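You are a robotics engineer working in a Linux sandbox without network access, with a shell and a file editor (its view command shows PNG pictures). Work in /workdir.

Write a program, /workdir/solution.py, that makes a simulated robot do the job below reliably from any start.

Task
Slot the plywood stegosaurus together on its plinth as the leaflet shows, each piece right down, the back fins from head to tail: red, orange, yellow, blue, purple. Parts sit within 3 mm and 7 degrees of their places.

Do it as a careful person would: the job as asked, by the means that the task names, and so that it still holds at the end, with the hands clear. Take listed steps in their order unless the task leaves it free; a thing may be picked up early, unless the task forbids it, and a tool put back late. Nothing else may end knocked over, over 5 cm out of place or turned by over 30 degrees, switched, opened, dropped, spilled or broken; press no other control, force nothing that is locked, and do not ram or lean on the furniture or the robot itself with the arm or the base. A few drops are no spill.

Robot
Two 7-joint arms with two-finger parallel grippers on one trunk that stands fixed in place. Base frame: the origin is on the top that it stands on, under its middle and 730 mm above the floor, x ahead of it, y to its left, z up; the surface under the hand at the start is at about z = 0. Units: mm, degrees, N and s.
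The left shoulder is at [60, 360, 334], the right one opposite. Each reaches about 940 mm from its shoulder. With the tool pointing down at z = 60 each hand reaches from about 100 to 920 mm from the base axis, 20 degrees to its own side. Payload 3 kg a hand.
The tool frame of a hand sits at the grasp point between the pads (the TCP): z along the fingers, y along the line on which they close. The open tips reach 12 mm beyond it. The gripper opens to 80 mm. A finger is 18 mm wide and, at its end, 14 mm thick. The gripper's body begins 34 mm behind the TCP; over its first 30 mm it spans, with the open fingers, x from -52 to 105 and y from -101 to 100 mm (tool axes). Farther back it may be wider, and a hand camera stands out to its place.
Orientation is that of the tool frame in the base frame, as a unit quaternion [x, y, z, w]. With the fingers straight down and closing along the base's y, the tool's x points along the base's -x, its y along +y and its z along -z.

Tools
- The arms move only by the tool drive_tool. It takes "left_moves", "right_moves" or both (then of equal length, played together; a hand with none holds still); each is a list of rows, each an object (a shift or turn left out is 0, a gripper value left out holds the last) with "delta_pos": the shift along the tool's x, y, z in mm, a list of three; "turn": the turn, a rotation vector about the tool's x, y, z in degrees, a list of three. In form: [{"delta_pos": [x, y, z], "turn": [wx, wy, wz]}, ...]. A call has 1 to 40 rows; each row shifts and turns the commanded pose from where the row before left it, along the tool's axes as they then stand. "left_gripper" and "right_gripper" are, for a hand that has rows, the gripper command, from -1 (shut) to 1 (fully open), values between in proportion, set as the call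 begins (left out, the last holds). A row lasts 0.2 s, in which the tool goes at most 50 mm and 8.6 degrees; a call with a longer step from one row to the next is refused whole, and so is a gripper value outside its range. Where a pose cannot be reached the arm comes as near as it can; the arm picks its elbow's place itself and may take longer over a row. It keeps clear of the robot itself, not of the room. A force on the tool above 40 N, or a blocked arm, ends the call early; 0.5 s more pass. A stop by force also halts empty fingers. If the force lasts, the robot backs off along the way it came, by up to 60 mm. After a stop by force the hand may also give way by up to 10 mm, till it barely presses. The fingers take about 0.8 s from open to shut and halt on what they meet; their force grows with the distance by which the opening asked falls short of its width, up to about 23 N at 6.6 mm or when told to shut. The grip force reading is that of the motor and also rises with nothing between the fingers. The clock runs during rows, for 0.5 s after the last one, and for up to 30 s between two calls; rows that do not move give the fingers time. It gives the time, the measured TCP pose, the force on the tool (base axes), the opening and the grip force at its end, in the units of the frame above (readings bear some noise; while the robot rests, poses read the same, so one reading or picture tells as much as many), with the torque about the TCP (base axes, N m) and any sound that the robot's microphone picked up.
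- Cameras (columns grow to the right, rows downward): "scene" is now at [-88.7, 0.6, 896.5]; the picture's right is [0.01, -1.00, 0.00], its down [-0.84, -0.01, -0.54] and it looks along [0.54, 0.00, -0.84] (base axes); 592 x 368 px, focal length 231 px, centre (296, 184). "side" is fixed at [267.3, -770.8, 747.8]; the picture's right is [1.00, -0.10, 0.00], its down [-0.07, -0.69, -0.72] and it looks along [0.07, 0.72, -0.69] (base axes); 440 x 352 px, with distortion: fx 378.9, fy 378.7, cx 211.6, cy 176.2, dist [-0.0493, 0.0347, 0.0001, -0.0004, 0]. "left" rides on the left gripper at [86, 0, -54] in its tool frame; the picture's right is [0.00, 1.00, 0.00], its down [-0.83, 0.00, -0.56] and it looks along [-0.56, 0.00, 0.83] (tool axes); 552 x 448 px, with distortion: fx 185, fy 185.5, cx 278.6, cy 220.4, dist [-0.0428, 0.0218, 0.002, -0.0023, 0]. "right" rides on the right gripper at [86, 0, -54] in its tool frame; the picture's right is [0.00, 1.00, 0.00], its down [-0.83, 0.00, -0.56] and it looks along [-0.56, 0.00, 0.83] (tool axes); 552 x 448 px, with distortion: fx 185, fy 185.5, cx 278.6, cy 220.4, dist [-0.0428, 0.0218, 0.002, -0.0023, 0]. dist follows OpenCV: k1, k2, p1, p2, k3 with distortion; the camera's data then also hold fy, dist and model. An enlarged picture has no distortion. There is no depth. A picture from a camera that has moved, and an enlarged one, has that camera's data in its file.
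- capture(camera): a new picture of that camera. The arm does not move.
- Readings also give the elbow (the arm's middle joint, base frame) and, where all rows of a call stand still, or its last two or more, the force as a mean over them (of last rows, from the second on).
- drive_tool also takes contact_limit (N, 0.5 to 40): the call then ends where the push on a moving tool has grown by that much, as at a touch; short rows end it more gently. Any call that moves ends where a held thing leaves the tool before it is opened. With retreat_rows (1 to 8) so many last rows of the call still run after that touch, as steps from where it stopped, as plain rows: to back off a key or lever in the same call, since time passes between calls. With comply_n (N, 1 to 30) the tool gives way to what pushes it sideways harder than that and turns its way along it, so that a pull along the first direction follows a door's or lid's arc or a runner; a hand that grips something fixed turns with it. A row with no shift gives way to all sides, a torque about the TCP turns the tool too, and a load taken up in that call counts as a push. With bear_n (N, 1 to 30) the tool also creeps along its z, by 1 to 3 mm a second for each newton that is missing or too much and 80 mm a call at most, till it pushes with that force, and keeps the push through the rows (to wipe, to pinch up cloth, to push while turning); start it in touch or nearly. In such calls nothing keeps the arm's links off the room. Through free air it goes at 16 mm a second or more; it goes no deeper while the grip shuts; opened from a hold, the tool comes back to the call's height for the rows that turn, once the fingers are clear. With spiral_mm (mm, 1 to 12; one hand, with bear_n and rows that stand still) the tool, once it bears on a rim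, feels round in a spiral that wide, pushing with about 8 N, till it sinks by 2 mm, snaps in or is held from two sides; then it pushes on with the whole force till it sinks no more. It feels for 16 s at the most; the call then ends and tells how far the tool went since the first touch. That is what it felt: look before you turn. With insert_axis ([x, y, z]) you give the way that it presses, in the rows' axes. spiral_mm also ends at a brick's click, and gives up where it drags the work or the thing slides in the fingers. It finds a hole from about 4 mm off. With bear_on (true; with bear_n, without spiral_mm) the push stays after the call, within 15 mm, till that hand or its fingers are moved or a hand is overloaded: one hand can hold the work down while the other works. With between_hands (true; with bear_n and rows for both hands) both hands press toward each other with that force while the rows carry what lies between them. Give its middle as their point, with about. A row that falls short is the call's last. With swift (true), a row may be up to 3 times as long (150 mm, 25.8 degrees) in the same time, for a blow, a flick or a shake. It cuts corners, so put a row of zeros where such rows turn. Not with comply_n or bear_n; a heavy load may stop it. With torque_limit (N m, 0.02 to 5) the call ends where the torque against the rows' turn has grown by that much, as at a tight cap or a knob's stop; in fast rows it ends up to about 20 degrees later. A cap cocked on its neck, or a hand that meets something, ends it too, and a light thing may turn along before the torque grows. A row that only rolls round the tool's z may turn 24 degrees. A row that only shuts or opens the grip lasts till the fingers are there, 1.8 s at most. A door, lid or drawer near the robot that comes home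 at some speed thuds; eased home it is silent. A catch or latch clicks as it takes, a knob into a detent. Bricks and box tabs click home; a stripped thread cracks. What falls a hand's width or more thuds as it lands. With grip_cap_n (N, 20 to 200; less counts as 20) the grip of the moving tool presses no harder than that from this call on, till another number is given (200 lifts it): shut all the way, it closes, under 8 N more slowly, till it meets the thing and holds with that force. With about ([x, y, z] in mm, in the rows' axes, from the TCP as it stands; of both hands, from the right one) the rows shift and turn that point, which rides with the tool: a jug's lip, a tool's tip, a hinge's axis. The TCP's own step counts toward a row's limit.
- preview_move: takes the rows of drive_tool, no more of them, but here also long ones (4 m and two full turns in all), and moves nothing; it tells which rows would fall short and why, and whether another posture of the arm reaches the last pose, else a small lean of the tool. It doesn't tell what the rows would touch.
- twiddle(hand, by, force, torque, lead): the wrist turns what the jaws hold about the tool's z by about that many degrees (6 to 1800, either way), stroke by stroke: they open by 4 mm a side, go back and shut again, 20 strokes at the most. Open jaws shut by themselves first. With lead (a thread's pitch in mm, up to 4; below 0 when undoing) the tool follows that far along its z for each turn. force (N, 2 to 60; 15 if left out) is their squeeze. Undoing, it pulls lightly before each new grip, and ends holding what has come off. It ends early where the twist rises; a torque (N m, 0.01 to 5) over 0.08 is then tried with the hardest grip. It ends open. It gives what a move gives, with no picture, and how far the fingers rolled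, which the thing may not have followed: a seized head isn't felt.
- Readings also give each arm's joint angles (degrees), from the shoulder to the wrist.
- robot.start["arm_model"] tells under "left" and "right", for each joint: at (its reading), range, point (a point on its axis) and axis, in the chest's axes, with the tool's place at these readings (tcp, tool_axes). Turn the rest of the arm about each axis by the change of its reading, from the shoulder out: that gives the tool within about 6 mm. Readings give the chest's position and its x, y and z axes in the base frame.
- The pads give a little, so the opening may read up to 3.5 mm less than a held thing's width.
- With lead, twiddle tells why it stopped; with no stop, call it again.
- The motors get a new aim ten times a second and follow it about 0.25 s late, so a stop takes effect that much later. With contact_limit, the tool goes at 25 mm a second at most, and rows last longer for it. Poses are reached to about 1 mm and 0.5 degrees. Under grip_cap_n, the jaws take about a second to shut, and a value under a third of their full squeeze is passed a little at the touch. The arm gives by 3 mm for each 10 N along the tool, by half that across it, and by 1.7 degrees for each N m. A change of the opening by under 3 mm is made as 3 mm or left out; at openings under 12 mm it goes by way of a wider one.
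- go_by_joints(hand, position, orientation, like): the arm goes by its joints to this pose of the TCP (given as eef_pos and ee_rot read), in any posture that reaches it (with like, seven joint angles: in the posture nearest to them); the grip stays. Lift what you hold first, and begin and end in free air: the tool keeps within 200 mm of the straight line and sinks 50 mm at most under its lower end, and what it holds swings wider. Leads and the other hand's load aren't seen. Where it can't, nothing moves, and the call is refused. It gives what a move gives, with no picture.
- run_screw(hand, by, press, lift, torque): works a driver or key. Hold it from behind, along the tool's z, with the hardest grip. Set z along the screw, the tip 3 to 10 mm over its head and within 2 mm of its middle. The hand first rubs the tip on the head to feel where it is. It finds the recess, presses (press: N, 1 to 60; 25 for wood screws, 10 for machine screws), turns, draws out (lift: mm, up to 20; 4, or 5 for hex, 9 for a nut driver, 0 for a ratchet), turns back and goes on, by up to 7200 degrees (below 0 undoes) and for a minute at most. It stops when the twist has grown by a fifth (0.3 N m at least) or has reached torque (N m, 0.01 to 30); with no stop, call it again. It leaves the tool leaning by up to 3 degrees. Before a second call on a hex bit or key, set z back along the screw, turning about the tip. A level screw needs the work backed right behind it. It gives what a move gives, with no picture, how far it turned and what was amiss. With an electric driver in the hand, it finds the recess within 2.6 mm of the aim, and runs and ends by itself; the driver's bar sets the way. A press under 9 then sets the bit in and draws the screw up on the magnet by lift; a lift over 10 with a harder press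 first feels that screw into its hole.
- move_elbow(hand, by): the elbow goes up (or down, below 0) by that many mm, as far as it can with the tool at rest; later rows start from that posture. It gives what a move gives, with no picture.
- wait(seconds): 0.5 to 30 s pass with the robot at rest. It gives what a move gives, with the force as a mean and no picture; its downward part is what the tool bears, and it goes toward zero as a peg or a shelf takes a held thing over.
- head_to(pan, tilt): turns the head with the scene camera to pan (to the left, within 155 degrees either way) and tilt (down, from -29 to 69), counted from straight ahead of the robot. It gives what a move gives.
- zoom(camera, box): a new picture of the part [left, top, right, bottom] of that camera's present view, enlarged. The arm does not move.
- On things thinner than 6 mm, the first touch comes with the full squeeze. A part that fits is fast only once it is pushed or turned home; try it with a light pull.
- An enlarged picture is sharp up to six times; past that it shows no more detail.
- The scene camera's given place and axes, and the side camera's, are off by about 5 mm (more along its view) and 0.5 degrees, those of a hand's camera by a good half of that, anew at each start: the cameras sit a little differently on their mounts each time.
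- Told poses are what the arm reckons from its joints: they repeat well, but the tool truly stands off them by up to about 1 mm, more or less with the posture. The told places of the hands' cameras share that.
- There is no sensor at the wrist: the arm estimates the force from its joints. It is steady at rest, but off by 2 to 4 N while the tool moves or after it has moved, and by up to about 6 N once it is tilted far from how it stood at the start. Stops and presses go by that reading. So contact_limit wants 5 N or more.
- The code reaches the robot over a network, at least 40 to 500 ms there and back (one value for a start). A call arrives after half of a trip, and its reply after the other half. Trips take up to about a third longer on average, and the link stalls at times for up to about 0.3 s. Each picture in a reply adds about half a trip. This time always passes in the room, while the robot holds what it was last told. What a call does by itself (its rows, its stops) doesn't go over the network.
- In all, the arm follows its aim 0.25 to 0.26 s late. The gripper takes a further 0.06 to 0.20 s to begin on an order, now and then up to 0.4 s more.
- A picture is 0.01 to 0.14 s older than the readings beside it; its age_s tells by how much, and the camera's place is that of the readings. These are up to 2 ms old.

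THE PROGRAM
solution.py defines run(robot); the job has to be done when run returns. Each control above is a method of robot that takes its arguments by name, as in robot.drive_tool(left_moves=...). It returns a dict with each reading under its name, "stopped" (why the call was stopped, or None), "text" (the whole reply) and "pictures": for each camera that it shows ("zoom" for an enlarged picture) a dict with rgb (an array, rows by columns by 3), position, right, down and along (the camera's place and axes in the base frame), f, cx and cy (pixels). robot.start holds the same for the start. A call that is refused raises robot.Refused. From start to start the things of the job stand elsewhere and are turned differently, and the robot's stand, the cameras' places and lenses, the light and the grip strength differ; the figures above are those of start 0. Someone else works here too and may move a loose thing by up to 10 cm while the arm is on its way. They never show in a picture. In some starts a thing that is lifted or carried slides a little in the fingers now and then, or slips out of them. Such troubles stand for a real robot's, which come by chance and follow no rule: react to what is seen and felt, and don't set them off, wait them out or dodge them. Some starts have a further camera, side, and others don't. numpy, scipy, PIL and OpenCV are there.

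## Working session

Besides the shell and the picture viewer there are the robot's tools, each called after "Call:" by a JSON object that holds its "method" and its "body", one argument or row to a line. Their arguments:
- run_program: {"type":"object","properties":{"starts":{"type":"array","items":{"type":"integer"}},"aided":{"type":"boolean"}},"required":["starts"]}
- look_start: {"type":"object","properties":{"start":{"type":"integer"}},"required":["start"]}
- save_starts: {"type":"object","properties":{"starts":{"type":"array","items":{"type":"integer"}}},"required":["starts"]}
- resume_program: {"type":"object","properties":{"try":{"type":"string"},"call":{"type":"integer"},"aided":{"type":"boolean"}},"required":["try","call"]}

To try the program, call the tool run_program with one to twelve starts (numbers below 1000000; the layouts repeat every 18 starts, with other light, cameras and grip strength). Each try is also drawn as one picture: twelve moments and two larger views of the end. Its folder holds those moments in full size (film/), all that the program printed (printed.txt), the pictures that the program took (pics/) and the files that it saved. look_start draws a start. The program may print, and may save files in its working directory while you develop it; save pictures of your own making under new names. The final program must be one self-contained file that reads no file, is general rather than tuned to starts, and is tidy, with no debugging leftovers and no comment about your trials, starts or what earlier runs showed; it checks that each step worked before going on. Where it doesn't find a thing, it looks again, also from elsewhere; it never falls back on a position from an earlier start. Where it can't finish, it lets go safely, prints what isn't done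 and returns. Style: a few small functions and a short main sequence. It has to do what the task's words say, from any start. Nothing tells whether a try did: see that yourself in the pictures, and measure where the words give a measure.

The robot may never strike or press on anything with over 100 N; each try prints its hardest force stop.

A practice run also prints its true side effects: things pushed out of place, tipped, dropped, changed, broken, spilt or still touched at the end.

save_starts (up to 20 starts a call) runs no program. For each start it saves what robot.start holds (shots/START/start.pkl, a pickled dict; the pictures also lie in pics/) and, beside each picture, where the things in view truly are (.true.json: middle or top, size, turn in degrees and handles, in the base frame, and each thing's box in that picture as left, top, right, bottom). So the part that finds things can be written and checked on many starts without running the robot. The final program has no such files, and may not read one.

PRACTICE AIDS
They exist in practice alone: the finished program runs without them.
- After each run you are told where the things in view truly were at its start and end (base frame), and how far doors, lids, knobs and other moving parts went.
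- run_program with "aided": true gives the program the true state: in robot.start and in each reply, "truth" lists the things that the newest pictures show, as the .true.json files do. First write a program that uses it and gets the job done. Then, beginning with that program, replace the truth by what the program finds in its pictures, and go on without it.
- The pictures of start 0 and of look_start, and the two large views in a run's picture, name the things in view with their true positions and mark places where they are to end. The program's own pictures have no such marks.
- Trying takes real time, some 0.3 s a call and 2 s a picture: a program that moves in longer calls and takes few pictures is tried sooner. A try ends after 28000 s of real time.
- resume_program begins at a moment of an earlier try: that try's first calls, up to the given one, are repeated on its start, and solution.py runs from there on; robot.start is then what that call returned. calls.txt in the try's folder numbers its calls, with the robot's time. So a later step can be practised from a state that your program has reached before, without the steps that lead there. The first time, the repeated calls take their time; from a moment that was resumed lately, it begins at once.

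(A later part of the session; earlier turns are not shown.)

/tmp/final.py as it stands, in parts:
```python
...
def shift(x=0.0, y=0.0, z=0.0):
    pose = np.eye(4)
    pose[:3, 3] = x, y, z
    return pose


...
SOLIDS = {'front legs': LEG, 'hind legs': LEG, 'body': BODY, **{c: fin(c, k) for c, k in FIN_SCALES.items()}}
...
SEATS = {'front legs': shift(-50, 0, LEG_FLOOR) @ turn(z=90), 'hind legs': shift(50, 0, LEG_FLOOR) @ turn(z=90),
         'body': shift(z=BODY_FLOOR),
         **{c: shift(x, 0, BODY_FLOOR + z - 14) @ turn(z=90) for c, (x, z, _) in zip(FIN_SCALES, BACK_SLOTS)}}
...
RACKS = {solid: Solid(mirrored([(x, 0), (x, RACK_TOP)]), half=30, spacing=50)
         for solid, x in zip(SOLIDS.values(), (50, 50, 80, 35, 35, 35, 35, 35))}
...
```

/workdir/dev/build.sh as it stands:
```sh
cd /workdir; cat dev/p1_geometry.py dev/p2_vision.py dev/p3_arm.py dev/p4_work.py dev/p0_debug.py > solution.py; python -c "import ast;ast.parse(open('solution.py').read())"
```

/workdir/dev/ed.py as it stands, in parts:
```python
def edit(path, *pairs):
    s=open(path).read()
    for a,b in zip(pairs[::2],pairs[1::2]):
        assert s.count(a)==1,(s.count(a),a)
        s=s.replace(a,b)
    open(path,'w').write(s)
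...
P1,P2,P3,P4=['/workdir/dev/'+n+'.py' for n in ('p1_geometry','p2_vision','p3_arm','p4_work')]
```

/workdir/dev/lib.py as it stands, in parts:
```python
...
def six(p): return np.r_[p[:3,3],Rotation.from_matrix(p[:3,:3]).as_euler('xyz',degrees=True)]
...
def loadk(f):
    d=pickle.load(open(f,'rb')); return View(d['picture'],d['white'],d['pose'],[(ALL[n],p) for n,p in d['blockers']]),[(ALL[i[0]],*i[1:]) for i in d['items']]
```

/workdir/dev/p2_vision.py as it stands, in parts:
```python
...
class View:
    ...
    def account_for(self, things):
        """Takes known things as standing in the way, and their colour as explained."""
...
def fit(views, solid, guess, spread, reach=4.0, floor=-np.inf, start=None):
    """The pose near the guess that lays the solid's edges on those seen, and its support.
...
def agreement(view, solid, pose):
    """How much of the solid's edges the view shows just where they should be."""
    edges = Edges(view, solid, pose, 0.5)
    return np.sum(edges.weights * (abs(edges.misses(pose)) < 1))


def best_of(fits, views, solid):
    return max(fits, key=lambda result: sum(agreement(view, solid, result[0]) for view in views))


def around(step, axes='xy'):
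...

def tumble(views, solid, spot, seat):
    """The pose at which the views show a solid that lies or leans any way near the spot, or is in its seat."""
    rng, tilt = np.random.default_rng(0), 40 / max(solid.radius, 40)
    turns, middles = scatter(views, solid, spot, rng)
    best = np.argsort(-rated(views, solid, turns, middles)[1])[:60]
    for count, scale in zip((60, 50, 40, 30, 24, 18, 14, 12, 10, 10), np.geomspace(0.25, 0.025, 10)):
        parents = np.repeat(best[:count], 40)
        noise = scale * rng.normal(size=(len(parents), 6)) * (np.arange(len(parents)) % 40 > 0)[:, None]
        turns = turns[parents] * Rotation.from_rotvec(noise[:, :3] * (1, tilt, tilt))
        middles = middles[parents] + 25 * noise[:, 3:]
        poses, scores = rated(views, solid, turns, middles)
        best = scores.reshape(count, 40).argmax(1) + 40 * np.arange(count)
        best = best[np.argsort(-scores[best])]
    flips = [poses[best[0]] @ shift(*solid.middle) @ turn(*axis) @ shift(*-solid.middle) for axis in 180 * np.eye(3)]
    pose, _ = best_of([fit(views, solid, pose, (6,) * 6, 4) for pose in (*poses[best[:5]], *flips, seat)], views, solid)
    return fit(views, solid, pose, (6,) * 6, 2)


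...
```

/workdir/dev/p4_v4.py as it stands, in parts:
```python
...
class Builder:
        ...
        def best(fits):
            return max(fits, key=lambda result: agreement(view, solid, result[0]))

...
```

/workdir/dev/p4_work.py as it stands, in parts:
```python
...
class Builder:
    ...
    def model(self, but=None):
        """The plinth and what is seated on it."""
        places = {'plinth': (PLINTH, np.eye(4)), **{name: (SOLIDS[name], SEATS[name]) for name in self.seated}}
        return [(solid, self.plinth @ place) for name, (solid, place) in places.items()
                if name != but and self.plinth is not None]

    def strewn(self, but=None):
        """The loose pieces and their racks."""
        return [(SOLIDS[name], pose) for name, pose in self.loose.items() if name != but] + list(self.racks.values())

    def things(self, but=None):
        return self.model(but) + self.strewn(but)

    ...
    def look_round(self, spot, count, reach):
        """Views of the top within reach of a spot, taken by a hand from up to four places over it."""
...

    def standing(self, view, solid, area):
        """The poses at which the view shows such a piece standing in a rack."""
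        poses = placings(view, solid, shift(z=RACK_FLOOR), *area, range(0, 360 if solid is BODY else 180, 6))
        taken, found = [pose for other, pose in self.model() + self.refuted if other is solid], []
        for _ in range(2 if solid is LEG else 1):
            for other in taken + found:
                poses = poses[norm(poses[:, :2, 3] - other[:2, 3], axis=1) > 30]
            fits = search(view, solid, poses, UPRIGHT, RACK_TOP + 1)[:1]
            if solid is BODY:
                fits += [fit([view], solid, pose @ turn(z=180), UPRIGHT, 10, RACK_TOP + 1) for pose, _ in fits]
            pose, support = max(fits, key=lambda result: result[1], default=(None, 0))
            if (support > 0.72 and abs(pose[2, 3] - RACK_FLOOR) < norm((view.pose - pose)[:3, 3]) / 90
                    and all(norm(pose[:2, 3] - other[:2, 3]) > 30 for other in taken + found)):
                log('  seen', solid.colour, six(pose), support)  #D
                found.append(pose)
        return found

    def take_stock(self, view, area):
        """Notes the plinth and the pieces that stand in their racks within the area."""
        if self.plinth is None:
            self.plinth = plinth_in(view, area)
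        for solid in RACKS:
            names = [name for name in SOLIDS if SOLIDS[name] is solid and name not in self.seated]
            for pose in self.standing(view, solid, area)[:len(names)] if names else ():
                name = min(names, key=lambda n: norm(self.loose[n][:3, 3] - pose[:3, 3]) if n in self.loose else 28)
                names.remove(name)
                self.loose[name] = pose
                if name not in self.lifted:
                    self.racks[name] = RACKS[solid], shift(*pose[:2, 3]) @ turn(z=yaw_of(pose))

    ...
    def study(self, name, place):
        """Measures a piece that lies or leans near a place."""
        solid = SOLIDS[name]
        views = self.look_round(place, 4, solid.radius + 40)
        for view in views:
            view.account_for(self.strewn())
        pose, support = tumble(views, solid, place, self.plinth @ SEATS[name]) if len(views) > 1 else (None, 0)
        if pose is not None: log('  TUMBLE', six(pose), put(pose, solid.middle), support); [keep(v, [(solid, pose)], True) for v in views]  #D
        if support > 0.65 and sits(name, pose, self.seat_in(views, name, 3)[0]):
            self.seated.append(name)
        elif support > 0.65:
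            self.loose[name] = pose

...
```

```bash
cd /workdir && cp dev/p4_work.py dev/p4_v8.py && cp dev/p2_vision.py dev/p2_v8.py && cat > /tmp/e.py <<'E'
exec(open('dev/ed.py').read())
edit(P2,'''def best_of(fits, views, solid):
    return max(fits, key=lambda result: sum(agreement(view, solid, result[0]) for view in views))
''','''def best_of(fits, views, solid):
    """The fit that the views agree with most; poor support counts against it."""
    return max(fits, key=lambda result: min(1, result[1] + 0.3) * sum(agreement(v, solid, result[0]) for v in views))
''','''def tumble(views, solid, spot, seat):
    """The pose at which the views show a solid that lies or leans any way near the spot, or is in its seat."""''',
'''def tumble(views, solid, spot, guesses):
    """The pose at which the views show a solid that lies or leans any way near the spot, or is as guessed."""''',
'''    pose, _ = best_of([fit(views, solid, pose, (6,) * 6, 4) for pose in (*poses[best[:5]], *flips, seat)], views, solid)
    return fit(views, solid, pose, (6,) * 6, 2)''','''    fits = [fit(views, solid, pose, (6,) * 6, 4) for pose in (*poses[best[:5]], *flips, *guesses)]
    return fit(views, solid, best_of(fits, views, solid)[0], (6,) * 6, 2)''')
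edit(P4,'''    def standing(self, view, solid, area):
        """The poses at which the view shows such a piece standing in a rack."""''','''    def standing(self, view, solid, area, known):
        """The poses at which the view shows such a piece standing in a rack, away from the known ones."""''',
'''[pose for other, pose in self.model() + self.refuted if other is solid], []''','''[pose for other, pose in known if other is solid], []''',
'''self.standing(view, solid, area)[:len(names)] if names else ():''','''self.standing(view, solid, area, self.model() + self.refuted)[:len(names)] if names else ():''',
'''        """Measures a piece that lies or leans near a place."""
        solid = SOLIDS[name]
        views = self.look_round(place, 4, solid.radius + 40)
        for view in views:
            view.account_for(self.strewn())
        pose, support = tumble(views, solid, place, self.plinth @ SEATS[name]) if len(views) > 1 else (None, 0)
''','''        """Measures a piece that stands, lies or leans near a place."""
        solid, guesses = SOLIDS[name], [self.plinth @ SEATS[name]]
        views = self.look_round(place, 4, solid.radius + 40)
        for view in views:
            view.account_for(self.strewn())
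            guesses += self.standing(view, solid, (place[:2] - 60, place[:2] + 60), self.things())
        pose, support = tumble(views, solid, place, guesses) if len(views) > 1 else (None, 0)
''')
E
cat dev/ed.py; python /tmp/e.py; cat > /tmp/t48.py <<'E'
exec(open('dev/lib.py').read()); exec(open('dev/p4_work.py').read())
import time
for first,S in ((5,'purple'),(9,'purple')):
  for mv in ((0,0),(15,0),(0,20),(25,-10)):
    views=[loadk(f'runs/039_start48/k{k:03d}.pkl')[0] for k in range(first,first+4)]
    for v in views: v.blockers=[(s,shift(*mv)@p if any(s is r for r in RACKS.values()) else p) for s,p in v.blockers]
    place=np.array([219,-382,20.]); t=time.time()
    g=[p for v in views for p in Builder.standing(None,v,SOLIDS[S],(place[:2]-60,place[:2]+60),[])]
    t1=time.time()-t
    p,s=tumble(views,SOLIDS[S],place,g)
    print(first,mv,len(g),six(p),round(s,2),round(t1,1),round(time.time()-t,1))
E
python /tmp/t48.py
```

```text
def edit(path, *pairs):
    s=open(path).read()
    for a,b in zip(pairs[::2],pairs[1::2]):
        assert s.count(a)==1,(s.count(a),a)
        s=s.replace(a,b)
    open(path,'w').write(s)
def between(path,a,b):
    s=open(path).read(); i=s.index(a); return s[i:s.index(b,i)]
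P1,P2,P3,P4=['/workdir/dev/'+n+'.py' for n in ('p1_geometry','p2_vision','p3_arm','p4_work')]
5 (0, 0) 4 [ 220.   -379.79   12.73    0.11   -0.14  172.08] 1.0 1.0 3.2
5 (15, 0) 4 [ 220.   -379.79   12.73    0.11   -0.14  172.08] 1.0 0.9 3.0
5 (0, 20) 4 [ 220.   -379.79   12.73    0.11   -0.14  172.08] 1.0 0.9 3.3
5 (25, -10) 4 [ 219.98 -379.78   12.75    0.1    -0.17  172.08] 0.96 0.9 3.3
9 (0, 0) 4 [ 219.98 -379.9    12.79    0.19   -0.22  172.08] 1.0 1.0 3.2
9 (15, 0) 4 [ 219.98 -379.9    12.79    0.19   -0.22  172.08] 1.0 1.0 3.4
9 (0, 20) 4 [ 219.98 -379.9    12.79    0.19   -0.22  172.08] 1.0 1.0 3.5
9 (25, -10) 4 [ 219.95 -379.88   12.81    0.17   -0.27  172.08] 1.0 1.0 3.2
```

```bash
cd /workdir && for s in 57 48; do echo == $s; grep -E "BARRED|REFUSED|STRAYED|STOP" runs/039_start$s/log.txt | cut -c1-140 | sort | uniq -c | sort -rn | head -12; done; python dev/strip.py /tmp/final.py; sh dev/build.sh
```

```text
== 57
      1     STOP right stopped in row 4 (right hand): the held thing left the tool; the commanded pose is now the measured one [ 312.6 -369.9  113.5
      1     BARRED right [ 143.17  205.62   84.22 -179.97  -44.64 -167.39]
      1     BARRED left [140.24 204.96  85.2  179.97  54.64  12.6 ]
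      1     BARRED left [ 147.07  206.49   84.25 -179.97  -44.64 -167.39]
      1     BARRED left [ 140.24  204.96   85.2  -179.97  -54.64 -167.4 ]
== 48
unused var band _floor
1639 lines
```

Call:
{"method": "run_program", "body": {
  "starts": [42,43,44,45,46,47,48,49,50,51,52,53]
}}

```text
start 42: the program ran to its end; ended at 733 s after 628 calls; force stops 0; side effects: none; picture: runs/040_start42/film.png
truly, at the start (base frame, mm): leg piece middle [309.0, 113.0, 62.0], turned 10.0 degrees; leg piece middle [319.0, 58.0, 62.0], turned 10.0 degrees; stegosaurus body middle [409.0, -97.0, 57.0], turned -90.0 degrees; red back fin middle [216.0, -433.0, 38.0], turned -18.0 degrees; orange back fin middle [176.0, -559.0, 42.0], turned -18.0 degrees; yellow back fin middle [203.0, -475.0, 46.0], turned -18.0 degrees; blue back fin middle [229.0, -391.0, 44.0], turned -18.0 degrees; purple back fin middle [189.0, -517.0, 40.0], turned -18.0 degrees; stegosaurus leaflet middle [594.0, 84.0, 133.0], turned -93.0 degrees; body rack middle [409.0, -94.0, 12.0], turned 0.0 degrees; star type block middle [140.0, -930.0, 12.0], turned -90.0 degrees; letter o type block middle [240.0, -930.0, 12.0], turned -90.0 degrees; letter t type block middle [140.0, -1005.0, 12.0], turned -90.0 degrees; slate plinth middle [290.0, -150.0, 15.0], turned -90.0 degrees; star type block middle [240.0, -1005.0, 12.0], turned -90.0 degrees; leg rack middle [314.0, 86.0, 12.0], turned -80.0 degrees
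truly, at the end (base frame, mm): leg piece middle [290.0, -200.0, 66.0], turned 0.0 degrees; leg piece middle [290.0, -100.0, 66.0], turned 0.0 degrees; stegosaurus body middle [289.0, -153.0, 120.0], turned -90.0 degrees; red back fin middle [289.0, -66.0, 136.0], turned 0.0 degrees; orange back fin middle [289.0, -108.0, 159.0], turned 1.0 degrees; yellow back fin middle [290.0, -150.0, 169.0], turned 0.0 degrees; blue back fin middle [289.0, -192.0, 161.0], turned 0.0 degrees; purple back fin middle [290.0, -234.0, 138.0], turned 0.0 degrees; fin rack middle [203.0, -475.0, 12.0], turned -107.0 degrees
The stegosaurus is built.

start 43: the program ran to its end; ended at 919 s after 715 calls; force stops 0; side effects: none; picture: runs/040_start43/film.png
truly, at the start (base frame, mm): leg piece middle [235.0, 192.0, 62.0], turned 26.0 degrees; leg piece middle [259.0, 141.0, 62.0], turned 26.0 degrees; stegosaurus body middle [382.0, 28.0, 57.0], turned -94.0 degrees; red back fin middle [314.0, -324.0, 38.0], turned -5.0 degrees; orange back fin middle [302.0, -456.0, 42.0], turned -5.0 degrees; yellow back fin middle [310.0, -368.0, 46.0], turned -5.0 degrees; blue back fin middle [318.0, -280.0, 44.0], turned -5.0 degrees; purple back fin middle [306.0, -412.0, 40.0], turned -5.0 degrees; stegosaurus leaflet middle [555.0, 227.0, 133.0], turned -89.0 degrees; body rack middle [382.0, 31.0, 12.0], turned -4.0 degrees; fin rack middle [310.0, -368.0, 12.0], turned -95.0 degrees; slate plinth middle [240.0, -50.0, 15.0], turned -90.0 degrees; leg rack middle [247.0, 166.0, 12.0], turned -64.0 degrees
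truly, at the end (base frame, mm): leg piece middle [240.0, 0.0, 66.0], turned 0.0 degrees; leg piece middle [240.0, -100.0, 66.0], turned 180.0 degrees; stegosaurus body middle [240.0, -53.0, 120.0], turned -91.0 degrees; red back fin middle [242.0, 34.0, 136.0], turned -1.0 degrees; orange back fin middle [240.0, -8.0, 159.0], turned -1.0 degrees; yellow back fin middle [240.0, -50.0, 169.0], turned -1.0 degrees; blue back fin middle [240.0, -92.0, 161.0], turned -1.0 degrees; purple back fin middle [238.0, -134.0, 138.0], turned -1.0 degrees; letter p type block middle [290.0, -830.0, 12.0], turned -90.0 degrees; letter o type block middle [190.0, -830.0, 12.0], turned -90.0 degrees; fin rack middle [310.0, -365.0, 12.0], turned -95.0 degrees; letter d type block middle [290.0, -905.0, 12.0], turned -90.0 degrees
LOST front legs [400. -51. 302.]
The stegosaurus is built.

start 44: the program ran to its end; ended at 678 s after 564 calls; force stops 0; side effects: none; picture: runs/040_start44/film.png
truly, at the start (base frame, mm): leg piece middle [257.0, 372.0, 62.0], turned 21.0 degrees; leg piece middle [277.0, 320.0, 62.0], turned 21.0 degrees; stegosaurus body middle [446.0, -44.0, 57.0], turned -102.0 degrees; red back fin middle [252.0, -175.0, 38.0], turned 26.0 degrees; orange back fin middle [311.0, -294.0, 42.0], turned 26.0 degrees; yellow back fin middle [272.0, -215.0, 46.0], turned 26.0 degrees; blue back fin middle [233.0, -136.0, 44.0], turned 26.0 degrees; purple back fin middle [291.0, -254.0, 40.0], turned 26.0 degrees; stegosaurus leaflet middle [558.0, 365.0, 133.0], turned -92.0 degrees; body rack middle [447.0, -41.0, 12.0], turned -12.0 degrees; fin rack middle [272.0, -215.0, 12.0], turned -64.0 degrees; slate plinth middle [290.0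, 50.0, 15.0], turned -90.0 degrees
truly, at the end (base frame, mm): leg piece middle [290.0, 0.0, 66.0], turned 0.0 degrees; leg piece middle [290.0, 100.0, 66.0], turned -180.0 degrees; stegosaurus body middle [290.0, 48.0, 120.0], turned -91.0 degrees; red back fin middle [291.0, 134.0, 136.0], turned -1.0 degrees; orange back fin middle [291.0, 92.0, 159.0], turned -1.0 degrees; yellow back fin middle [290.0, 50.0, 169.0], turned -1.0 degrees; blue back fin middle [289.0, 8.0, 161.0], turned 180.0 degrees; purple back fin middle [289.0, -34.0, 138.0], turned -1.0 degrees; letter p type block middle [340.0, -730.0, 12.0], turned -90.0 degrees; letter o type block middle [240.0, -730.0, 12.0], turned -90.0 degrees; letter d type block middle [340.0, -805.0, 12.0], turned -90.0 degrees; star type block middle [240.0, -805.0, 12.0], turned -90.0 degrees; star type block middle [140.0, -730.0, 12.0], turned -90.0 degrees; letter n type block middle [340.0, -880.0, 12.0], turned -90.0 degrees; letter t type block middle [140.0, -805.0, 12.0], turned -90.0 degrees; stegosaurus leaflet middle [558.0, 365.0, 133.0], turned -92.0 degrees
The stegosaurus is built.

start 45: the program ran to its end; ended at 708 s after 551 calls; force stops 0; side effects: none; picture: runs/040_start45/film.png
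truly, at the start (base frame, mm): leg piece middle [325.0, 344.0, 62.0], turned 1.0 degrees; leg piece middle [326.0, 288.0, 62.0], turned 1.0 degrees; stegosaurus body middle [419.0, 57.0, 57.0], turned -82.0 degrees; red back fin middle [249.0, -233.0, 38.0], turned 13.0 degrees; orange back fin middle [279.0, -362.0, 42.0], turned 13.0 degrees; yellow back fin middle [259.0, -276.0, 46.0], turned 13.0 degrees; blue back fin middle [239.0, -191.0, 44.0], turned 13.0 degrees; purple back fin middle [269.0, -319.0, 40.0], turned 13.0 degrees; stegosaurus leaflet middle [581.0, 277.0, 133.0], turned -91.0 degrees; body rack middle [419.0, 59.0, 12.0], turned 8.0 degrees; leg rack middle [325.0, 316.0, 12.0], turned -89.0 degrees; slate plinth middle [290.0, 50.0, 15.0], turned -90.0 degrees
truly, at the end (base frame, mm): leg piece middle [291.0, 100.0, 66.0], turned 0.0 degrees; leg piece middle [290.0, 0.0, 66.0], turned 180.0 degrees; stegosaurus body middle [290.0, 47.0, 120.0], turned -91.0 degrees; red back fin middle [291.0, 134.0, 136.0], turned -1.0 degrees; orange back fin middle [290.0, 92.0, 159.0], turned 0.0 degrees; yellow back fin middle [290.0, 50.0, 169.0], turned -1.0 degrees; blue back fin middle [290.0, 8.0, 161.0], turned -1.0 degrees; purple back fin middle [289.0, -34.0, 138.0], turned 0.0 degrees; letter p type block middle [340.0, -730.0, 12.0], turned -90.0 degrees; letter o type block middle [240.0, -730.0, 12.0], turned -90.0 degrees; letter d type block middle [340.0, -805.0, 12.0], turned -90.0 degrees; star type block middle [240.0, -805.0, 12.0], turned -90.0 degrees; star type block middle [140.0, -730.0, 12.0], turned -90.0 degrees; letter n type block middle [340.0, -880.0, 12.0], turned -90.0 degrees; letter t type block middle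 [140.0, -805.0, 12.0], turned -90.0 degrees; letter u type block middle [240.0, -880.0, 12.0], turned -90.0 degrees
The stegosaurus is built.

start 46: the program ran to its end; ended at 696 s after 536 calls; force stops 0; side effects: none; picture: runs/040_start46/film.png
truly, at the start (base frame, mm): leg piece middle [181.0, 146.0, 62.0], turned -30.0 degrees; leg piece middle [154.0, 98.0, 62.0], turned -30.0 degrees; stegosaurus body middle [431.0, -216.0, 57.0], turned -89.0 degrees; red back fin middle [264.0, -373.0, 38.0], turned -2.0 degrees; orange back fin middle [260.0, -505.0, 42.0], turned -2.0 degrees; yellow back fin middle [263.0, -417.0, 46.0], turned -2.0 degrees; blue back fin middle [265.0, -329.0, 44.0], turned -2.0 degrees; purple back fin middle [261.0, -461.0, 40.0], turned -2.0 degrees; stegosaurus leaflet middle [580.0, 179.0, 133.0], turned -95.0 degrees; body rack middle [431.0, -213.0, 12.0], turned 1.0 degrees; fin rack middle [263.0, -417.0, 12.0], turned -92.0 degrees; slate plinth middle [290.0, -150.0, 15.0], turned -90.0 degrees
truly, at the end (base frame, mm): leg piece middle [290.0, -200.0, 66.0], turned 0.0 degrees; leg piece middle [290.0, -100.0, 66.0], turned 0.0 degrees; stegosaurus body middle [290.0, -153.0, 120.0], turned -90.0 degrees; red back fin middle [291.0, -66.0, 136.0], turned 0.0 degrees; orange back fin middle [290.0, -109.0, 159.0], turned 0.0 degrees; yellow back fin middle [290.0, -150.0, 169.0], turned 0.0 degrees; blue back fin middle [289.0, -192.0, 161.0], turned 0.0 degrees; purple back fin middle [289.0, -234.0, 138.0], turned 0.0 degrees; fin rack middle [263.0, -418.0, 12.0], turned -92.0 degrees
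The stegosaurus is built.

start 47: the program ran to its end; ended at 702 s after 574 calls; force stops 0; side effects: none; picture: runs/040_start47/film.png
truly, at the start (base frame, mm): leg piece middle [186.0, 230.0, 62.0], turned 7.0 degrees; leg piece middle [192.0, 175.0, 62.0], turned 7.0 degrees; stegosaurus body middle [431.0, 52.0, 57.0], turned -92.0 degrees; red back fin middle [208.0, -274.0, 38.0], turned 6.0 degrees; orange back fin middle [223.0, -405.0, 42.0], turned 6.0 degrees; yellow back fin middle [213.0, -317.0, 46.0], turned 6.0 degrees; blue back fin middle [203.0, -230.0, 44.0], turned 6.0 degrees; purple back fin middle [218.0, -361.0, 40.0], turned 6.0 degrees; stegosaurus leaflet middle [596.0, 297.0, 133.0], turned -94.0 degrees; body rack middle [431.0, 55.0, 12.0], turned -2.0 degrees; slate plinth middle [290.0, 0.0, 15.0], turned -90.0 degrees
truly, at the end (base frame, mm): leg piece middle [291.0, 50.0, 66.0], turned 0.0 degrees; leg piece middle [290.0, -50.0, 66.0], turned 0.0 degrees; stegosaurus body middle [290.0, -3.0, 120.0], turned -91.0 degrees; red back fin middle [291.0, 84.0, 136.0], turned 0.0 degrees; orange back fin middle [291.0, 42.0, 159.0], turned 0.0 degrees; yellow back fin middle [290.0, 0.0, 169.0], turned -1.0 degrees; blue back fin middle [290.0, -42.0, 161.0], turned -1.0 degrees; purple back fin middle [289.0, -84.0, 138.0], turned 0.0 degrees; letter p type block middle [340.0, -780.0, 12.0], turned -90.0 degrees; letter o type block middle [240.0, -780.0, 12.0], turned -90.0 degrees; letter d type block middle [340.0, -855.0, 12.0], turned -90.0 degrees; star type block middle [140.0, -780.0, 12.0], turned -90.0 degrees; star type block middle [240.0, -855.0, 12.0], turned -90.0 degrees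; letter t type block middle [140.0, -855.0, 12.0], turned -90.0 degrees
The stegosaurus is built.

start 48: the program ran to its end; ended at 723 s after 528 calls; force stops 0; side effects: none; picture: runs/040_start48/film.png
truly, at the start (base frame, mm): leg piece middle [211.0, 261.0, 62.0], turned -33.0 degrees; leg piece middle [181.0, 214.0, 62.0], turned -33.0 degrees; stegosaurus body middle [432.0, -30.0, 57.0], turned -99.0 degrees; red back fin middle [233.0, -292.0, 38.0], turned -8.0 degrees; orange back fin middle [214.0, -422.0, 42.0], turned -8.0 degrees; yellow back fin middle [226.0, -335.0, 46.0], turned -8.0 degrees; blue back fin middle [239.0, -248.0, 44.0], turned -8.0 degrees; purple back fin middle [220.0, -379.0, 40.0], turned -8.0 degrees; stegosaurus leaflet middle [595.0, 187.0, 133.0], turned -90.0 degrees; body rack middle [433.0, -27.0, 12.0], turned -9.0 degrees; fin rack middle [226.0, -335.0, 12.0], turned -98.0 degrees; slate plinth middle [290.0, -50.0, 15.0], turned -90.0 degrees
truly, at the end (base frame, mm): leg piece middle [290.0, -100.0, 66.0], turned 0.0 degrees; leg piece middle [290.0, 0.0, 66.0], turned 0.0 degrees; stegosaurus body middle [290.0, -52.0, 120.0], turned -91.0 degrees; red back fin middle [291.0, 34.0, 136.0], turned 179.0 degrees; orange back fin middle [290.0, -8.0, 159.0], turned -1.0 degrees; yellow back fin middle [290.0, -50.0, 169.0], turned 0.0 degrees; blue back fin middle [290.0, -92.0, 161.0], turned -1.0 degrees; purple back fin middle [289.0, -134.0, 138.0], turned 0.0 degrees; letter p type block middle [340.0, -830.0, 12.0], turned -90.0 degrees; letter o type block middle [240.0, -830.0, 12.0], turned -90.0 degrees; star type block middle [140.0, -830.0, 12.0], turned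 -90.0 degrees; letter d type block middle [340.0, -905.0, 12.0], turned -90.0 degrees; star type block middle [240.0, -905.0, 12.0], turned -90.0 degrees; fin rack middle [226.0, -336.0, 12.0], turned -98.0 degrees
The stegosaurus is built.

start 49: the program ran to its end; ended at 805 s after 544 calls; force stops 0; side effects: none; picture: runs/040_start49/film.png
truly, at the start (base frame, mm): leg piece middle [364.0, 347.0, 62.0], turned 6.0 degrees; leg piece middle [370.0, 291.0, 62.0], turned 6.0 degrees; stegosaurus body middle [472.0, 4.0, 57.0], turned -102.0 degrees; red back fin middle [318.0, -193.0, 38.0], turned 0.0 degrees; orange back fin middle [319.0, -325.0, 42.0], turned 0.0 degrees; yellow back fin middle [319.0, -237.0, 46.0], turned 0.0 degrees; blue back fin middle [318.0, -149.0, 44.0], turned 0.0 degrees; purple back fin middle [319.0, -281.0, 40.0], turned 0.0 degrees; body rack middle [473.0, 6.0, 12.0], turned -12.0 degrees; stegosaurus leaflet middle [594.0, 416.0, 133.0], turned -91.0 degrees; fin rack middle [319.0, -237.0, 12.0], turned -90.0 degrees; leg rack middle [367.0, 319.0, 12.0], turned -84.0 degrees; slate plinth middle [290.0, 50.0, 15.0], turned -90.0 degrees
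truly, at the end (base frame, mm): leg piece middle [290.0, 100.0, 66.0], turned 0.0 degrees; leg piece middle [290.0, 0.0, 66.0], turned 0.0 degrees; stegosaurus body middle [290.0, 48.0, 120.0], turned -90.0 degrees; red back fin middle [290.0, 134.0, 136.0], turned 0.0 degrees; orange back fin middle [290.0, 93.0, 159.0], turned 0.0 degrees; yellow back fin middle [290.0, 51.0, 169.0], turned 0.0 degrees; blue back fin middle [289.0, 8.0, 161.0], turned 0.0 degrees; purple back fin middle [290.0, -33.0, 138.0], turned 0.0 degrees; letter p type block middle [340.0, -730.0, 12.0], turned -90.0 degrees; letter o type block middle [240.0, -730.0, 12.0], turned -90.0 degrees; letter d type block middle [340.0, -805.0, 12.0], turned -90.0 degrees; star type block middle [240.0, -805.0, 12.0], turned -90.0 degrees; star type block middle [140.0, -730.0, 12.0], turned -90.0 degrees; stegosaurus leaflet middle [594.0, 416.0, 133.0], turned -91.0 degrees; letter n type block middle [340.0, -880.0, 12.0], turned -90.0 degrees; letter t type block middle [140.0, -805.0, 12.0], turned -90.0 degrees
The stegosaurus is built.

start 50: the program ran to its end; ended at 813 s after 585 calls; force stops 0; side effects: none; picture: runs/040_start50/film.png
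truly, at the start (base frame, mm): leg piece middle [213.0, 215.0, 62.0], turned 23.0 degrees; leg piece middle [235.0, 163.0, 62.0], turned 23.0 degrees; stegosaurus body middle [402.0, -75.0, 57.0], turned -91.0 degrees; red back fin middle [278.0, -332.0, 38.0], turned 6.0 degrees; orange back fin middle [292.0, -464.0, 42.0], turned 6.0 degrees; yellow back fin middle [283.0, -376.0, 46.0], turned 6.0 degrees; blue back fin middle [273.0, -289.0, 44.0], turned 6.0 degrees; purple back fin middle [287.0, -420.0, 40.0], turned 6.0 degrees; body rack middle [402.0, -73.0, 12.0], turned -1.0 degrees; fin rack middle [283.0, -376.0, 12.0], turned -84.0 degrees; stegosaurus leaflet middle [572.0, 282.0, 133.0], turned -92.0 degrees; slate plinth middle [290.0, -50.0, 15.0], turned -90.0 degrees
truly, at the end (base frame, mm): leg piece middle [290.0, -100.0, 66.0], turned 0.0 degrees; leg piece middle [290.0, 0.0, 66.0], turned 0.0 degrees; stegosaurus body middle [290.0, -52.0, 120.0], turned -91.0 degrees; red back fin middle [292.0, 34.0, 136.0], turned 0.0 degrees; orange back fin middle [291.0, -8.0, 159.0], turned -1.0 degrees; yellow back fin middle [290.0, -50.0, 169.0], turned -1.0 degrees; blue back fin middle [289.0, -92.0, 161.0], turned -1.0 degrees; purple back fin middle [288.0, -134.0, 138.0], turned 0.0 degrees; letter p type block middle [340.0, -830.0, 12.0], turned -90.0 degrees; letter o type block middle [240.0, -830.0, 12.0], turned -90.0 degrees; fin rack middle [283.0, -376.0, 12.0], turned -84.0 degrees; star type block middle [140.0, -830.0, 12.0], turned -90.0 degrees; letter d type block middle [340.0, -905.0, 12.0], turned -90.0 degrees; star type block middle [240.0, -905.0, 12.0], turned -90.0 degrees
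The stegosaurus is built.

start 51: the program ran to its end; ended at 731 s after 598 calls; force stops 0; side effects: none; picture: runs/040_start51/film.png
truly, at the start (base frame, mm): leg piece middle [286.0, 377.0, 62.0], turned 38.0 degrees; leg piece middle [321.0, 333.0, 62.0], turned 38.0 degrees; stegosaurus body middle [435.0, 14.0, 57.0], turned -81.0 degrees; red back fin middle [257.0, -180.0, 38.0], turned -19.0 degrees; orange back fin middle [214.0, -304.0, 42.0], turned -19.0 degrees; yellow back fin middle [243.0, -221.0, 46.0], turned -19.0 degrees; blue back fin middle [271.0, -138.0, 44.0], turned -19.0 degrees; purple back fin middle [228.0, -263.0, 40.0], turned -19.0 degrees; stegosaurus leaflet middle [584.0, 337.0, 133.0], turned -92.0 degrees; body rack middle [435.0, 16.0, 12.0], turned 9.0 degrees; leg rack middle [303.0, 355.0, 12.0], turned -52.0 degrees; slate plinth middle [290.0, 50.0, 15.0], turned -90.0 degrees; fin rack middle [243.0, -221.0, 12.0], turned -109.0 degrees
truly, at the end (base frame, mm): leg piece middle [290.0, 0.0, 66.0], turned 0.0 degrees; leg piece middle [290.0, 100.0, 66.0], turned 0.0 degrees; stegosaurus body middle [290.0, 47.0, 120.0], turned -91.0 degrees; red back fin middle [291.0, 134.0, 136.0], turned 0.0 degrees; orange back fin middle [290.0, 92.0, 159.0], turned 0.0 degrees; yellow back fin middle [290.0, 50.0, 169.0], turned 0.0 degrees; blue back fin middle [289.0, 8.0, 161.0], turned 0.0 degrees; purple back fin middle [289.0, -34.0, 138.0], turned -1.0 degrees; letter p type block middle [340.0, -730.0, 12.0], turned -90.0 degrees; letter o type block middle [240.0, -730.0, 12.0], turned -90.0 degrees; letter d type block middle [340.0, -805.0, 12.0], turned -90.0 degrees; star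 type block middle [240.0, -805.0, 12.0], turned -90.0 degrees; star type block middle [140.0, -730.0, 12.0], turned -90.0 degrees; letter n type block middle [340.0, -880.0, 12.0], turned -90.0 degrees; letter t type block middle [140.0, -805.0, 12.0], turned -90.0 degrees; leg rack middle [303.0, 355.0, 12.0], turned -52.0 degrees
LOST body [435.  18. 209.]
The stegosaurus is built.

start 52: the program ran to its end; ended at 660 s after 543 calls; force stops 0; side effects: none; picture: runs/040_start52/film.png
truly, at the start (base frame, mm): leg piece middle [307.0, 352.0, 62.0], turned -10.0 degrees; leg piece middle [297.0, 296.0, 62.0], turned -10.0 degrees; stegosaurus body middle [429.0, 39.0, 57.0], turned -94.0 degrees; red back fin middle [278.0, -126.0, 38.0], turned -10.0 degrees; orange back fin middle [255.0, -256.0, 42.0], turned -10.0 degrees; yellow back fin middle [271.0, -169.0, 46.0], turned -10.0 degrees; blue back fin middle [286.0, -83.0, 44.0], turned -10.0 degrees; purple back fin middle [263.0, -213.0, 40.0], turned -10.0 degrees; stegosaurus leaflet middle [575.0, 352.0, 133.0], turned -89.0 degrees; leg rack middle [302.0, 324.0, 12.0], turned -100.0 degrees; fin rack middle [271.0, -169.0, 12.0], turned -100.0 degrees; body rack middle [429.0, 42.0, 12.0], turned -4.0 degrees; slate plinth middle [290.0, 100.0, 15.0], turned -90.0 degrees
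truly, at the end (base frame, mm): leg piece middle [290.0, 150.0, 66.0], turned 0.0 degrees; leg piece middle [290.0, 50.0, 66.0], turned 180.0 degrees; stegosaurus body middle [290.0, 98.0, 120.0], turned -91.0 degrees; red back fin middle [291.0, 184.0, 136.0], turned -1.0 degrees; orange back fin middle [291.0, 142.0, 159.0], turned -1.0 degrees; yellow back fin middle [290.0, 100.0, 169.0], turned -1.0 degrees; blue back fin middle [290.0, 58.0, 161.0], turned -1.0 degrees; purple back fin middle [289.0, 16.0, 138.0], turned 0.0 degrees; letter p type block middle [340.0, -680.0, 12.0], turned -90.0 degrees; letter o type block middle [240.0, -680.0, 12.0], turned -90.0 degrees; letter d type block middle [340.0, -755.0, 12.0], turned -90.0 degrees; star type block middle [240.0, -755.0, 12.0], turned -90.0 degrees; star type block middle [140.0, -680.0, 12.0], turned -90.0 degrees; letter n type block middle [340.0, -830.0, 12.0], turned -90.0 degrees; letter u type block middle [240.0, -830.0, 12.0], turned -90.0 degrees; letter t type block middle [140.0, -755.0, 12.0], turned -90.0 degrees
The stegosaurus is built.

start 53: the program ran to its end; ended at 707 s after 563 calls; force stops 0; side effects: none; picture: runs/040_start53/film.png
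truly, at the start (base frame, mm): leg piece middle [203.0, 256.0, 62.0], turned 24.0 degrees; leg piece middle [226.0, 205.0, 62.0], turned 24.0 degrees; stegosaurus body middle [379.0, 28.0, 57.0], turned -87.0 degrees; red back fin middle [303.0, -223.0, 38.0], turned -7.0 degrees; orange back fin middle [286.0, -354.0, 42.0], turned -7.0 degrees; yellow back fin middle [297.0, -266.0, 46.0], turned -7.0 degrees; blue back fin middle [308.0, -179.0, 44.0], turned -7.0 degrees; purple back fin middle [292.0, -310.0, 40.0], turned -7.0 degrees; stegosaurus leaflet middle [543.0, 217.0, 133.0], turned -86.0 degrees; fin rack middle [297.0, -266.0, 12.0], turned -97.0 degrees; body rack middle [379.0, 30.0, 12.0], turned 3.0 degrees
truly, at the end (base frame, mm): leg piece middle [240.0, 50.0, 66.0], turned 0.0 degrees; leg piece middle [240.0, -50.0, 66.0], turned 0.0 degrees; stegosaurus body middle [239.0, -3.0, 120.0], turned -90.0 degrees; red back fin middle [239.0, 84.0, 136.0], turned 0.0 degrees; orange back fin middle [239.0, 42.0, 159.0], turned 0.0 degrees; yellow back fin middle [239.0, 0.0, 169.0], turned 0.0 degrees; blue back fin middle [239.0, -42.0, 161.0], turned 0.0 degrees; purple back fin middle [239.0, -84.0, 138.0], turned 0.0 degrees; letter p type block middle [290.0, -780.0, 12.0], turned -90.0 degrees; letter o type block middle [190.0, -780.0, 12.0], turned -90.0 degrees; letter d type block middle [290.0, -855.0, 12.0], turned -90.0 degrees; star type block middle [190.0, -855.0, 12.0], turned -90.0 degrees
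The stegosaurus is built.
```

```bash
cd /workdir && for s in 42 43 44 45 46 47 48 49 50 51 52 53; do echo == $s; grep -E "TROUBLE|SLID|STOP|DOWN2|AMISS|TUMBLE|SHOVE|SET DOWN|FACE|SWUNG|BARRED|REFUSED" runs/040_start$s/log.txt | cut -c1-170 | head -14; done
```

```text
== 42
  SLID [ 0.69 -0.01 -1.22 -0.02  6.38  0.02] 0.98 8.8
== 43
  SLID [  2.71   0.16 -35.39   0.11  -0.36  -0.12] 0.99 8.2
    STOP right stopped (right hand): the held thing left the tool; the commanded pose is now the measured one [399.8 -50.8 302. ] 0.0 [1.5 1.5 2.1] 131.5 None
TROUBLE front legs the right arm was stopped on its way (stopped (right hand): the held thing left the tool; the commanded pose is now the measured one) [399.8 -50.8 302.
  TUMBLE [ 441.48 -241.26    4.92   89.83    0.04  171.  ] [ 449.22 -192.37    5.07] 0.95
  SLID [ 1.78  0.2   2.29 -0.14 -2.98 -0.45] 0.92 9.0
  DOWN2 6.43 [ 3.1  1.4 -1.3]
  SLID [-2.13  0.   -2.07 -0.08  2.22  0.11] 0.98 9.0
  DOWN2 0.63 [-0.6  1.8 -2. ]
  DOWN2 0.15 [2.3 0.8 1.5]
== 44
    REFUSED right [277.01 319.39 217.2 ] [  48.53   40.17   31.51   82.94  -22.13   63.58 -116.59]
== 45
  DOWN2 12.59 [-2.9 -2.5 -2.4]
== 46
  DOWN2 14.63 [ 0.2  2.1 -2.5]
  DOWN2 0.58 [-2.2  2.1 -2.5]
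== 47
  DOWN2 0.48 [-1.6  1.   2.2]
    BARRED right [192.04 174.21 217.51 179.87   0.09   6.51]
    BARRED right [192.04 174.21 217.51 179.87   0.09   6.51]
== 48
  SLID [-2.68 -0.02 -0.52  0.    0.05 -0.12] 1.0 9.0
== 49
  DOWN2 0.44 [-0.5  0.   0.5]
  DOWN2 14.66 [-1.   0.3 -0.7]
  DOWN2 0.78 [-2.   0.1  0.3]
== 50
  DOWN2 14.24 [ 0.4 -1.1 -0.1]
  DOWN2 0.66 [-1.2 -0.1  0. ]
  DOWN2 14.52 [ 1.1 -0.8  2.1]
== 51
  DOWN2 0.32 [-1.1 -0.2  0.8]
    STOP left stopped in row 4 (left hand): the held thing left the tool; the commanded pose is now the measured one [434.6  18.3 137. ] 0.0 [ 0.4 -0.7 -0.1] 249.6 None
TROUBLE body it slipped out of the fingers [434.5  18.5 209.1] 0.0
== 52
  DOWN2 0.48 [-0.3  1.3  1.8]
== 53
  DOWN2 0.48 [0.4 1.7 1.1]
  SLID [-2.68 -0.05  1.02 -0.11 -0.03 -0.04] 0.56 8.9
  SLID [ 5.02  0.02 11.45  0.28 17.7  -0.07] 0.79 8.9
  DOWN2 20.8 [2.2 0.6 1.7]
  FACE [  2.82  -0.52 -13.79  -0.19 -18.2    0.25] 0.7
```

View /workdir/runs/040_start51/film.png

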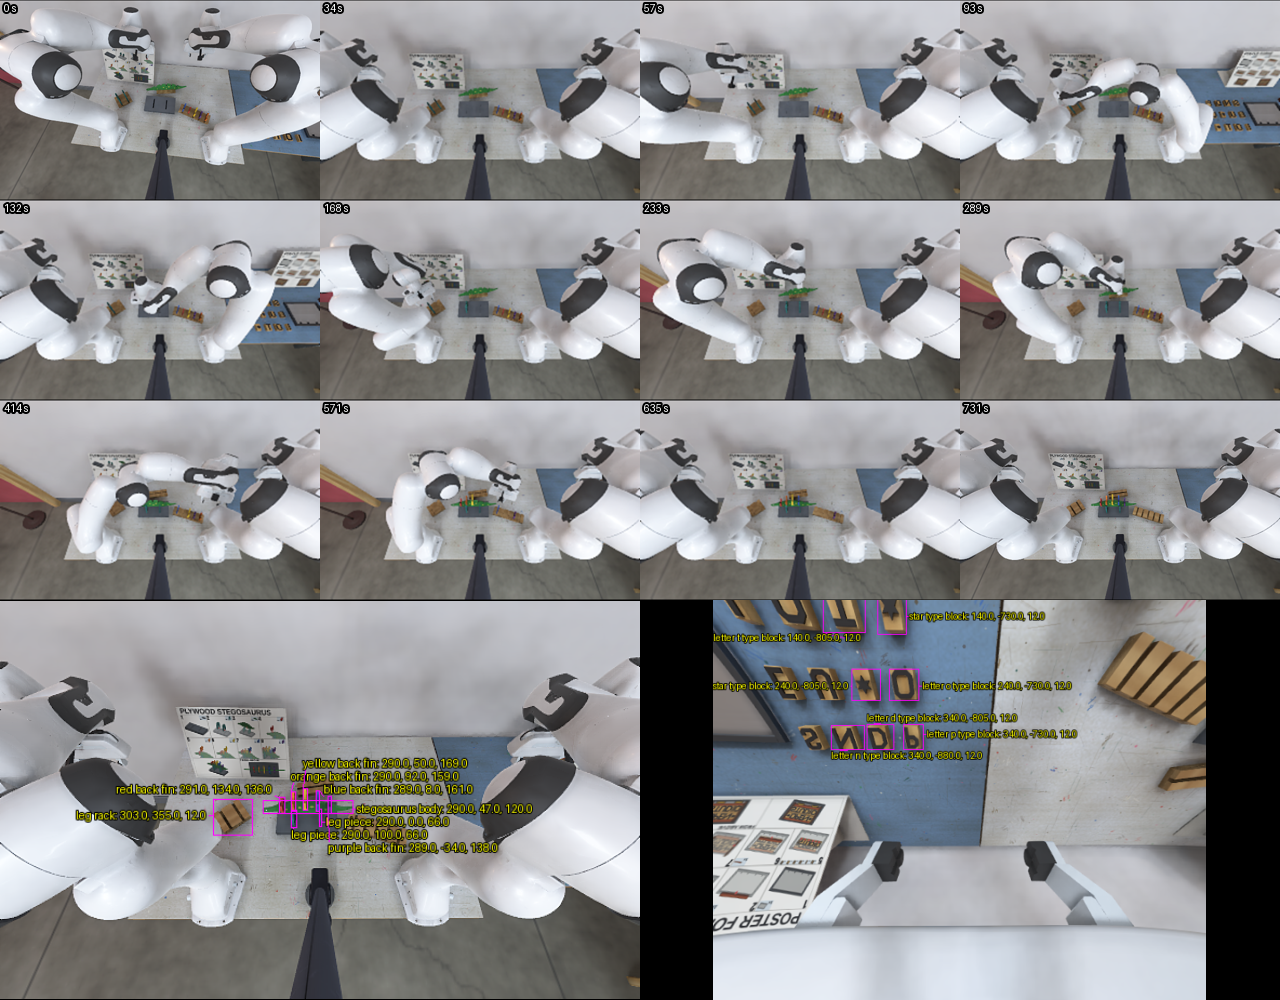

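```bash
cd /workdir && python dev/strip.py && cp solution.py dev/final_v1.py && grep -n -E "log\(|keep\(|#D|pickle|open\(|print\(|truth" solution.py; grep -n "#" solution.py; python -c "import ast,sys; ast.parse(open('solution.py').read())"; cat dev/strip.py
```

```text
unused var band _floor
1639 lines
1617:                print(f'The {name} fin has to wait: {trouble}')
1635:        print('Giving up:', trouble)
1639:    print('Not seated: ' + ', '.join(left) if left else 'The stegosaurus is built.')
26:# ---------------------------------------------------------------- poses
74:# ---------------------------------------------------------------- shapes
241:# ---------------------------------------------------------------- vision
578:# ---------------------------------------------------------------- arms
806:# ---------------------------------------------------------------- grasps
942:# ---------------------------------------------------------------- the work
966:    # -- what is where
1003:    # -- getting about
1058:    # -- finding things
1224:    # -- choosing how
1274:    # -- picking
1421:    # -- passing a piece to the other hand
1487:    # -- placing
1566:    # -- the steps, with what to do when one fails
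import ast, sys, re, builtins
parts=[open(f'/workdir/dev/{n}.py').read() for n in ('p1_geometry','p2_vision','p3_arm','p4_work')]
text='\n'.join(p.rstrip('\n')+'\n' for p in parts)
text=''.join(l for l in text.splitlines(True) if not l.rstrip().endswith('#D'))
text=re.sub(r'\n{4,}','\n\n\n',text)
out=sys.argv[1] if len(sys.argv)>1 else '/workdir/solution.py'
open(out,'w').write(text)
tree=ast.parse(text)
assert not re.search(r'\b(log|keep|six)\(',text.replace('view.shows(outside[keep]','')), re.findall(r'.*\b(?:log|keep|six)\(.*',text)
loads={n.id for n in ast.walk(tree) if isinstance(n,ast.Name) and isinstance(n.ctx,ast.Load)}|{n.attr for n in ast.walk(tree) if isinstance(n,ast.Attribute) and isinstance(n.ctx,ast.Load)}
for n in ast.walk(tree):
    if isinstance(n,(ast.FunctionDef,ast.ClassDef)) and n.name not in loads and not n.name.startswith('__') and n.name!='run': print('unused def',n.name)
    if isinstance(n,ast.alias) and (n.asname or n.name) not in loads: print('unused import',n.name)
    if isinstance(n,ast.Attribute) and isinstance(n.ctx,ast.Store) and n.attr not in loads: print('unused attr',n.attr)
    if isinstance(n,ast.FunctionDef):
        ld={m.id for m in ast.walk(n) if isinstance(m,ast.Name) and isinstance(m.ctx,ast.Load)}
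        st={m.id for m in ast.walk(n) if isinstance(m,ast.Name) and isinstance(m.ctx,ast.Store)}|{a.arg for a in n.args.args}
        for v in st-ld-{'_','self'}: print('unused var',n.name,v)
        if n.end_lineno-n.lineno>24: print('long def',n.name,n.end_lineno-n.lineno+1)
for n in tree.body:
    if isinstance(n,ast.Assign):
        for m in ast.walk(n.targets[0]):
            if isinstance(m,ast.Name) and m.id not in loads: print('unused const',m.id)
W=int(sys.argv[2]) if len(sys.argv)>2 else 120
long=[(i,l) for i,l in enumerate(text.splitlines(),1) if len(l)>W]
for i,l in long: print(i,len(l),l.strip()[:100])
print(len(text.splitlines()),'lines')
```

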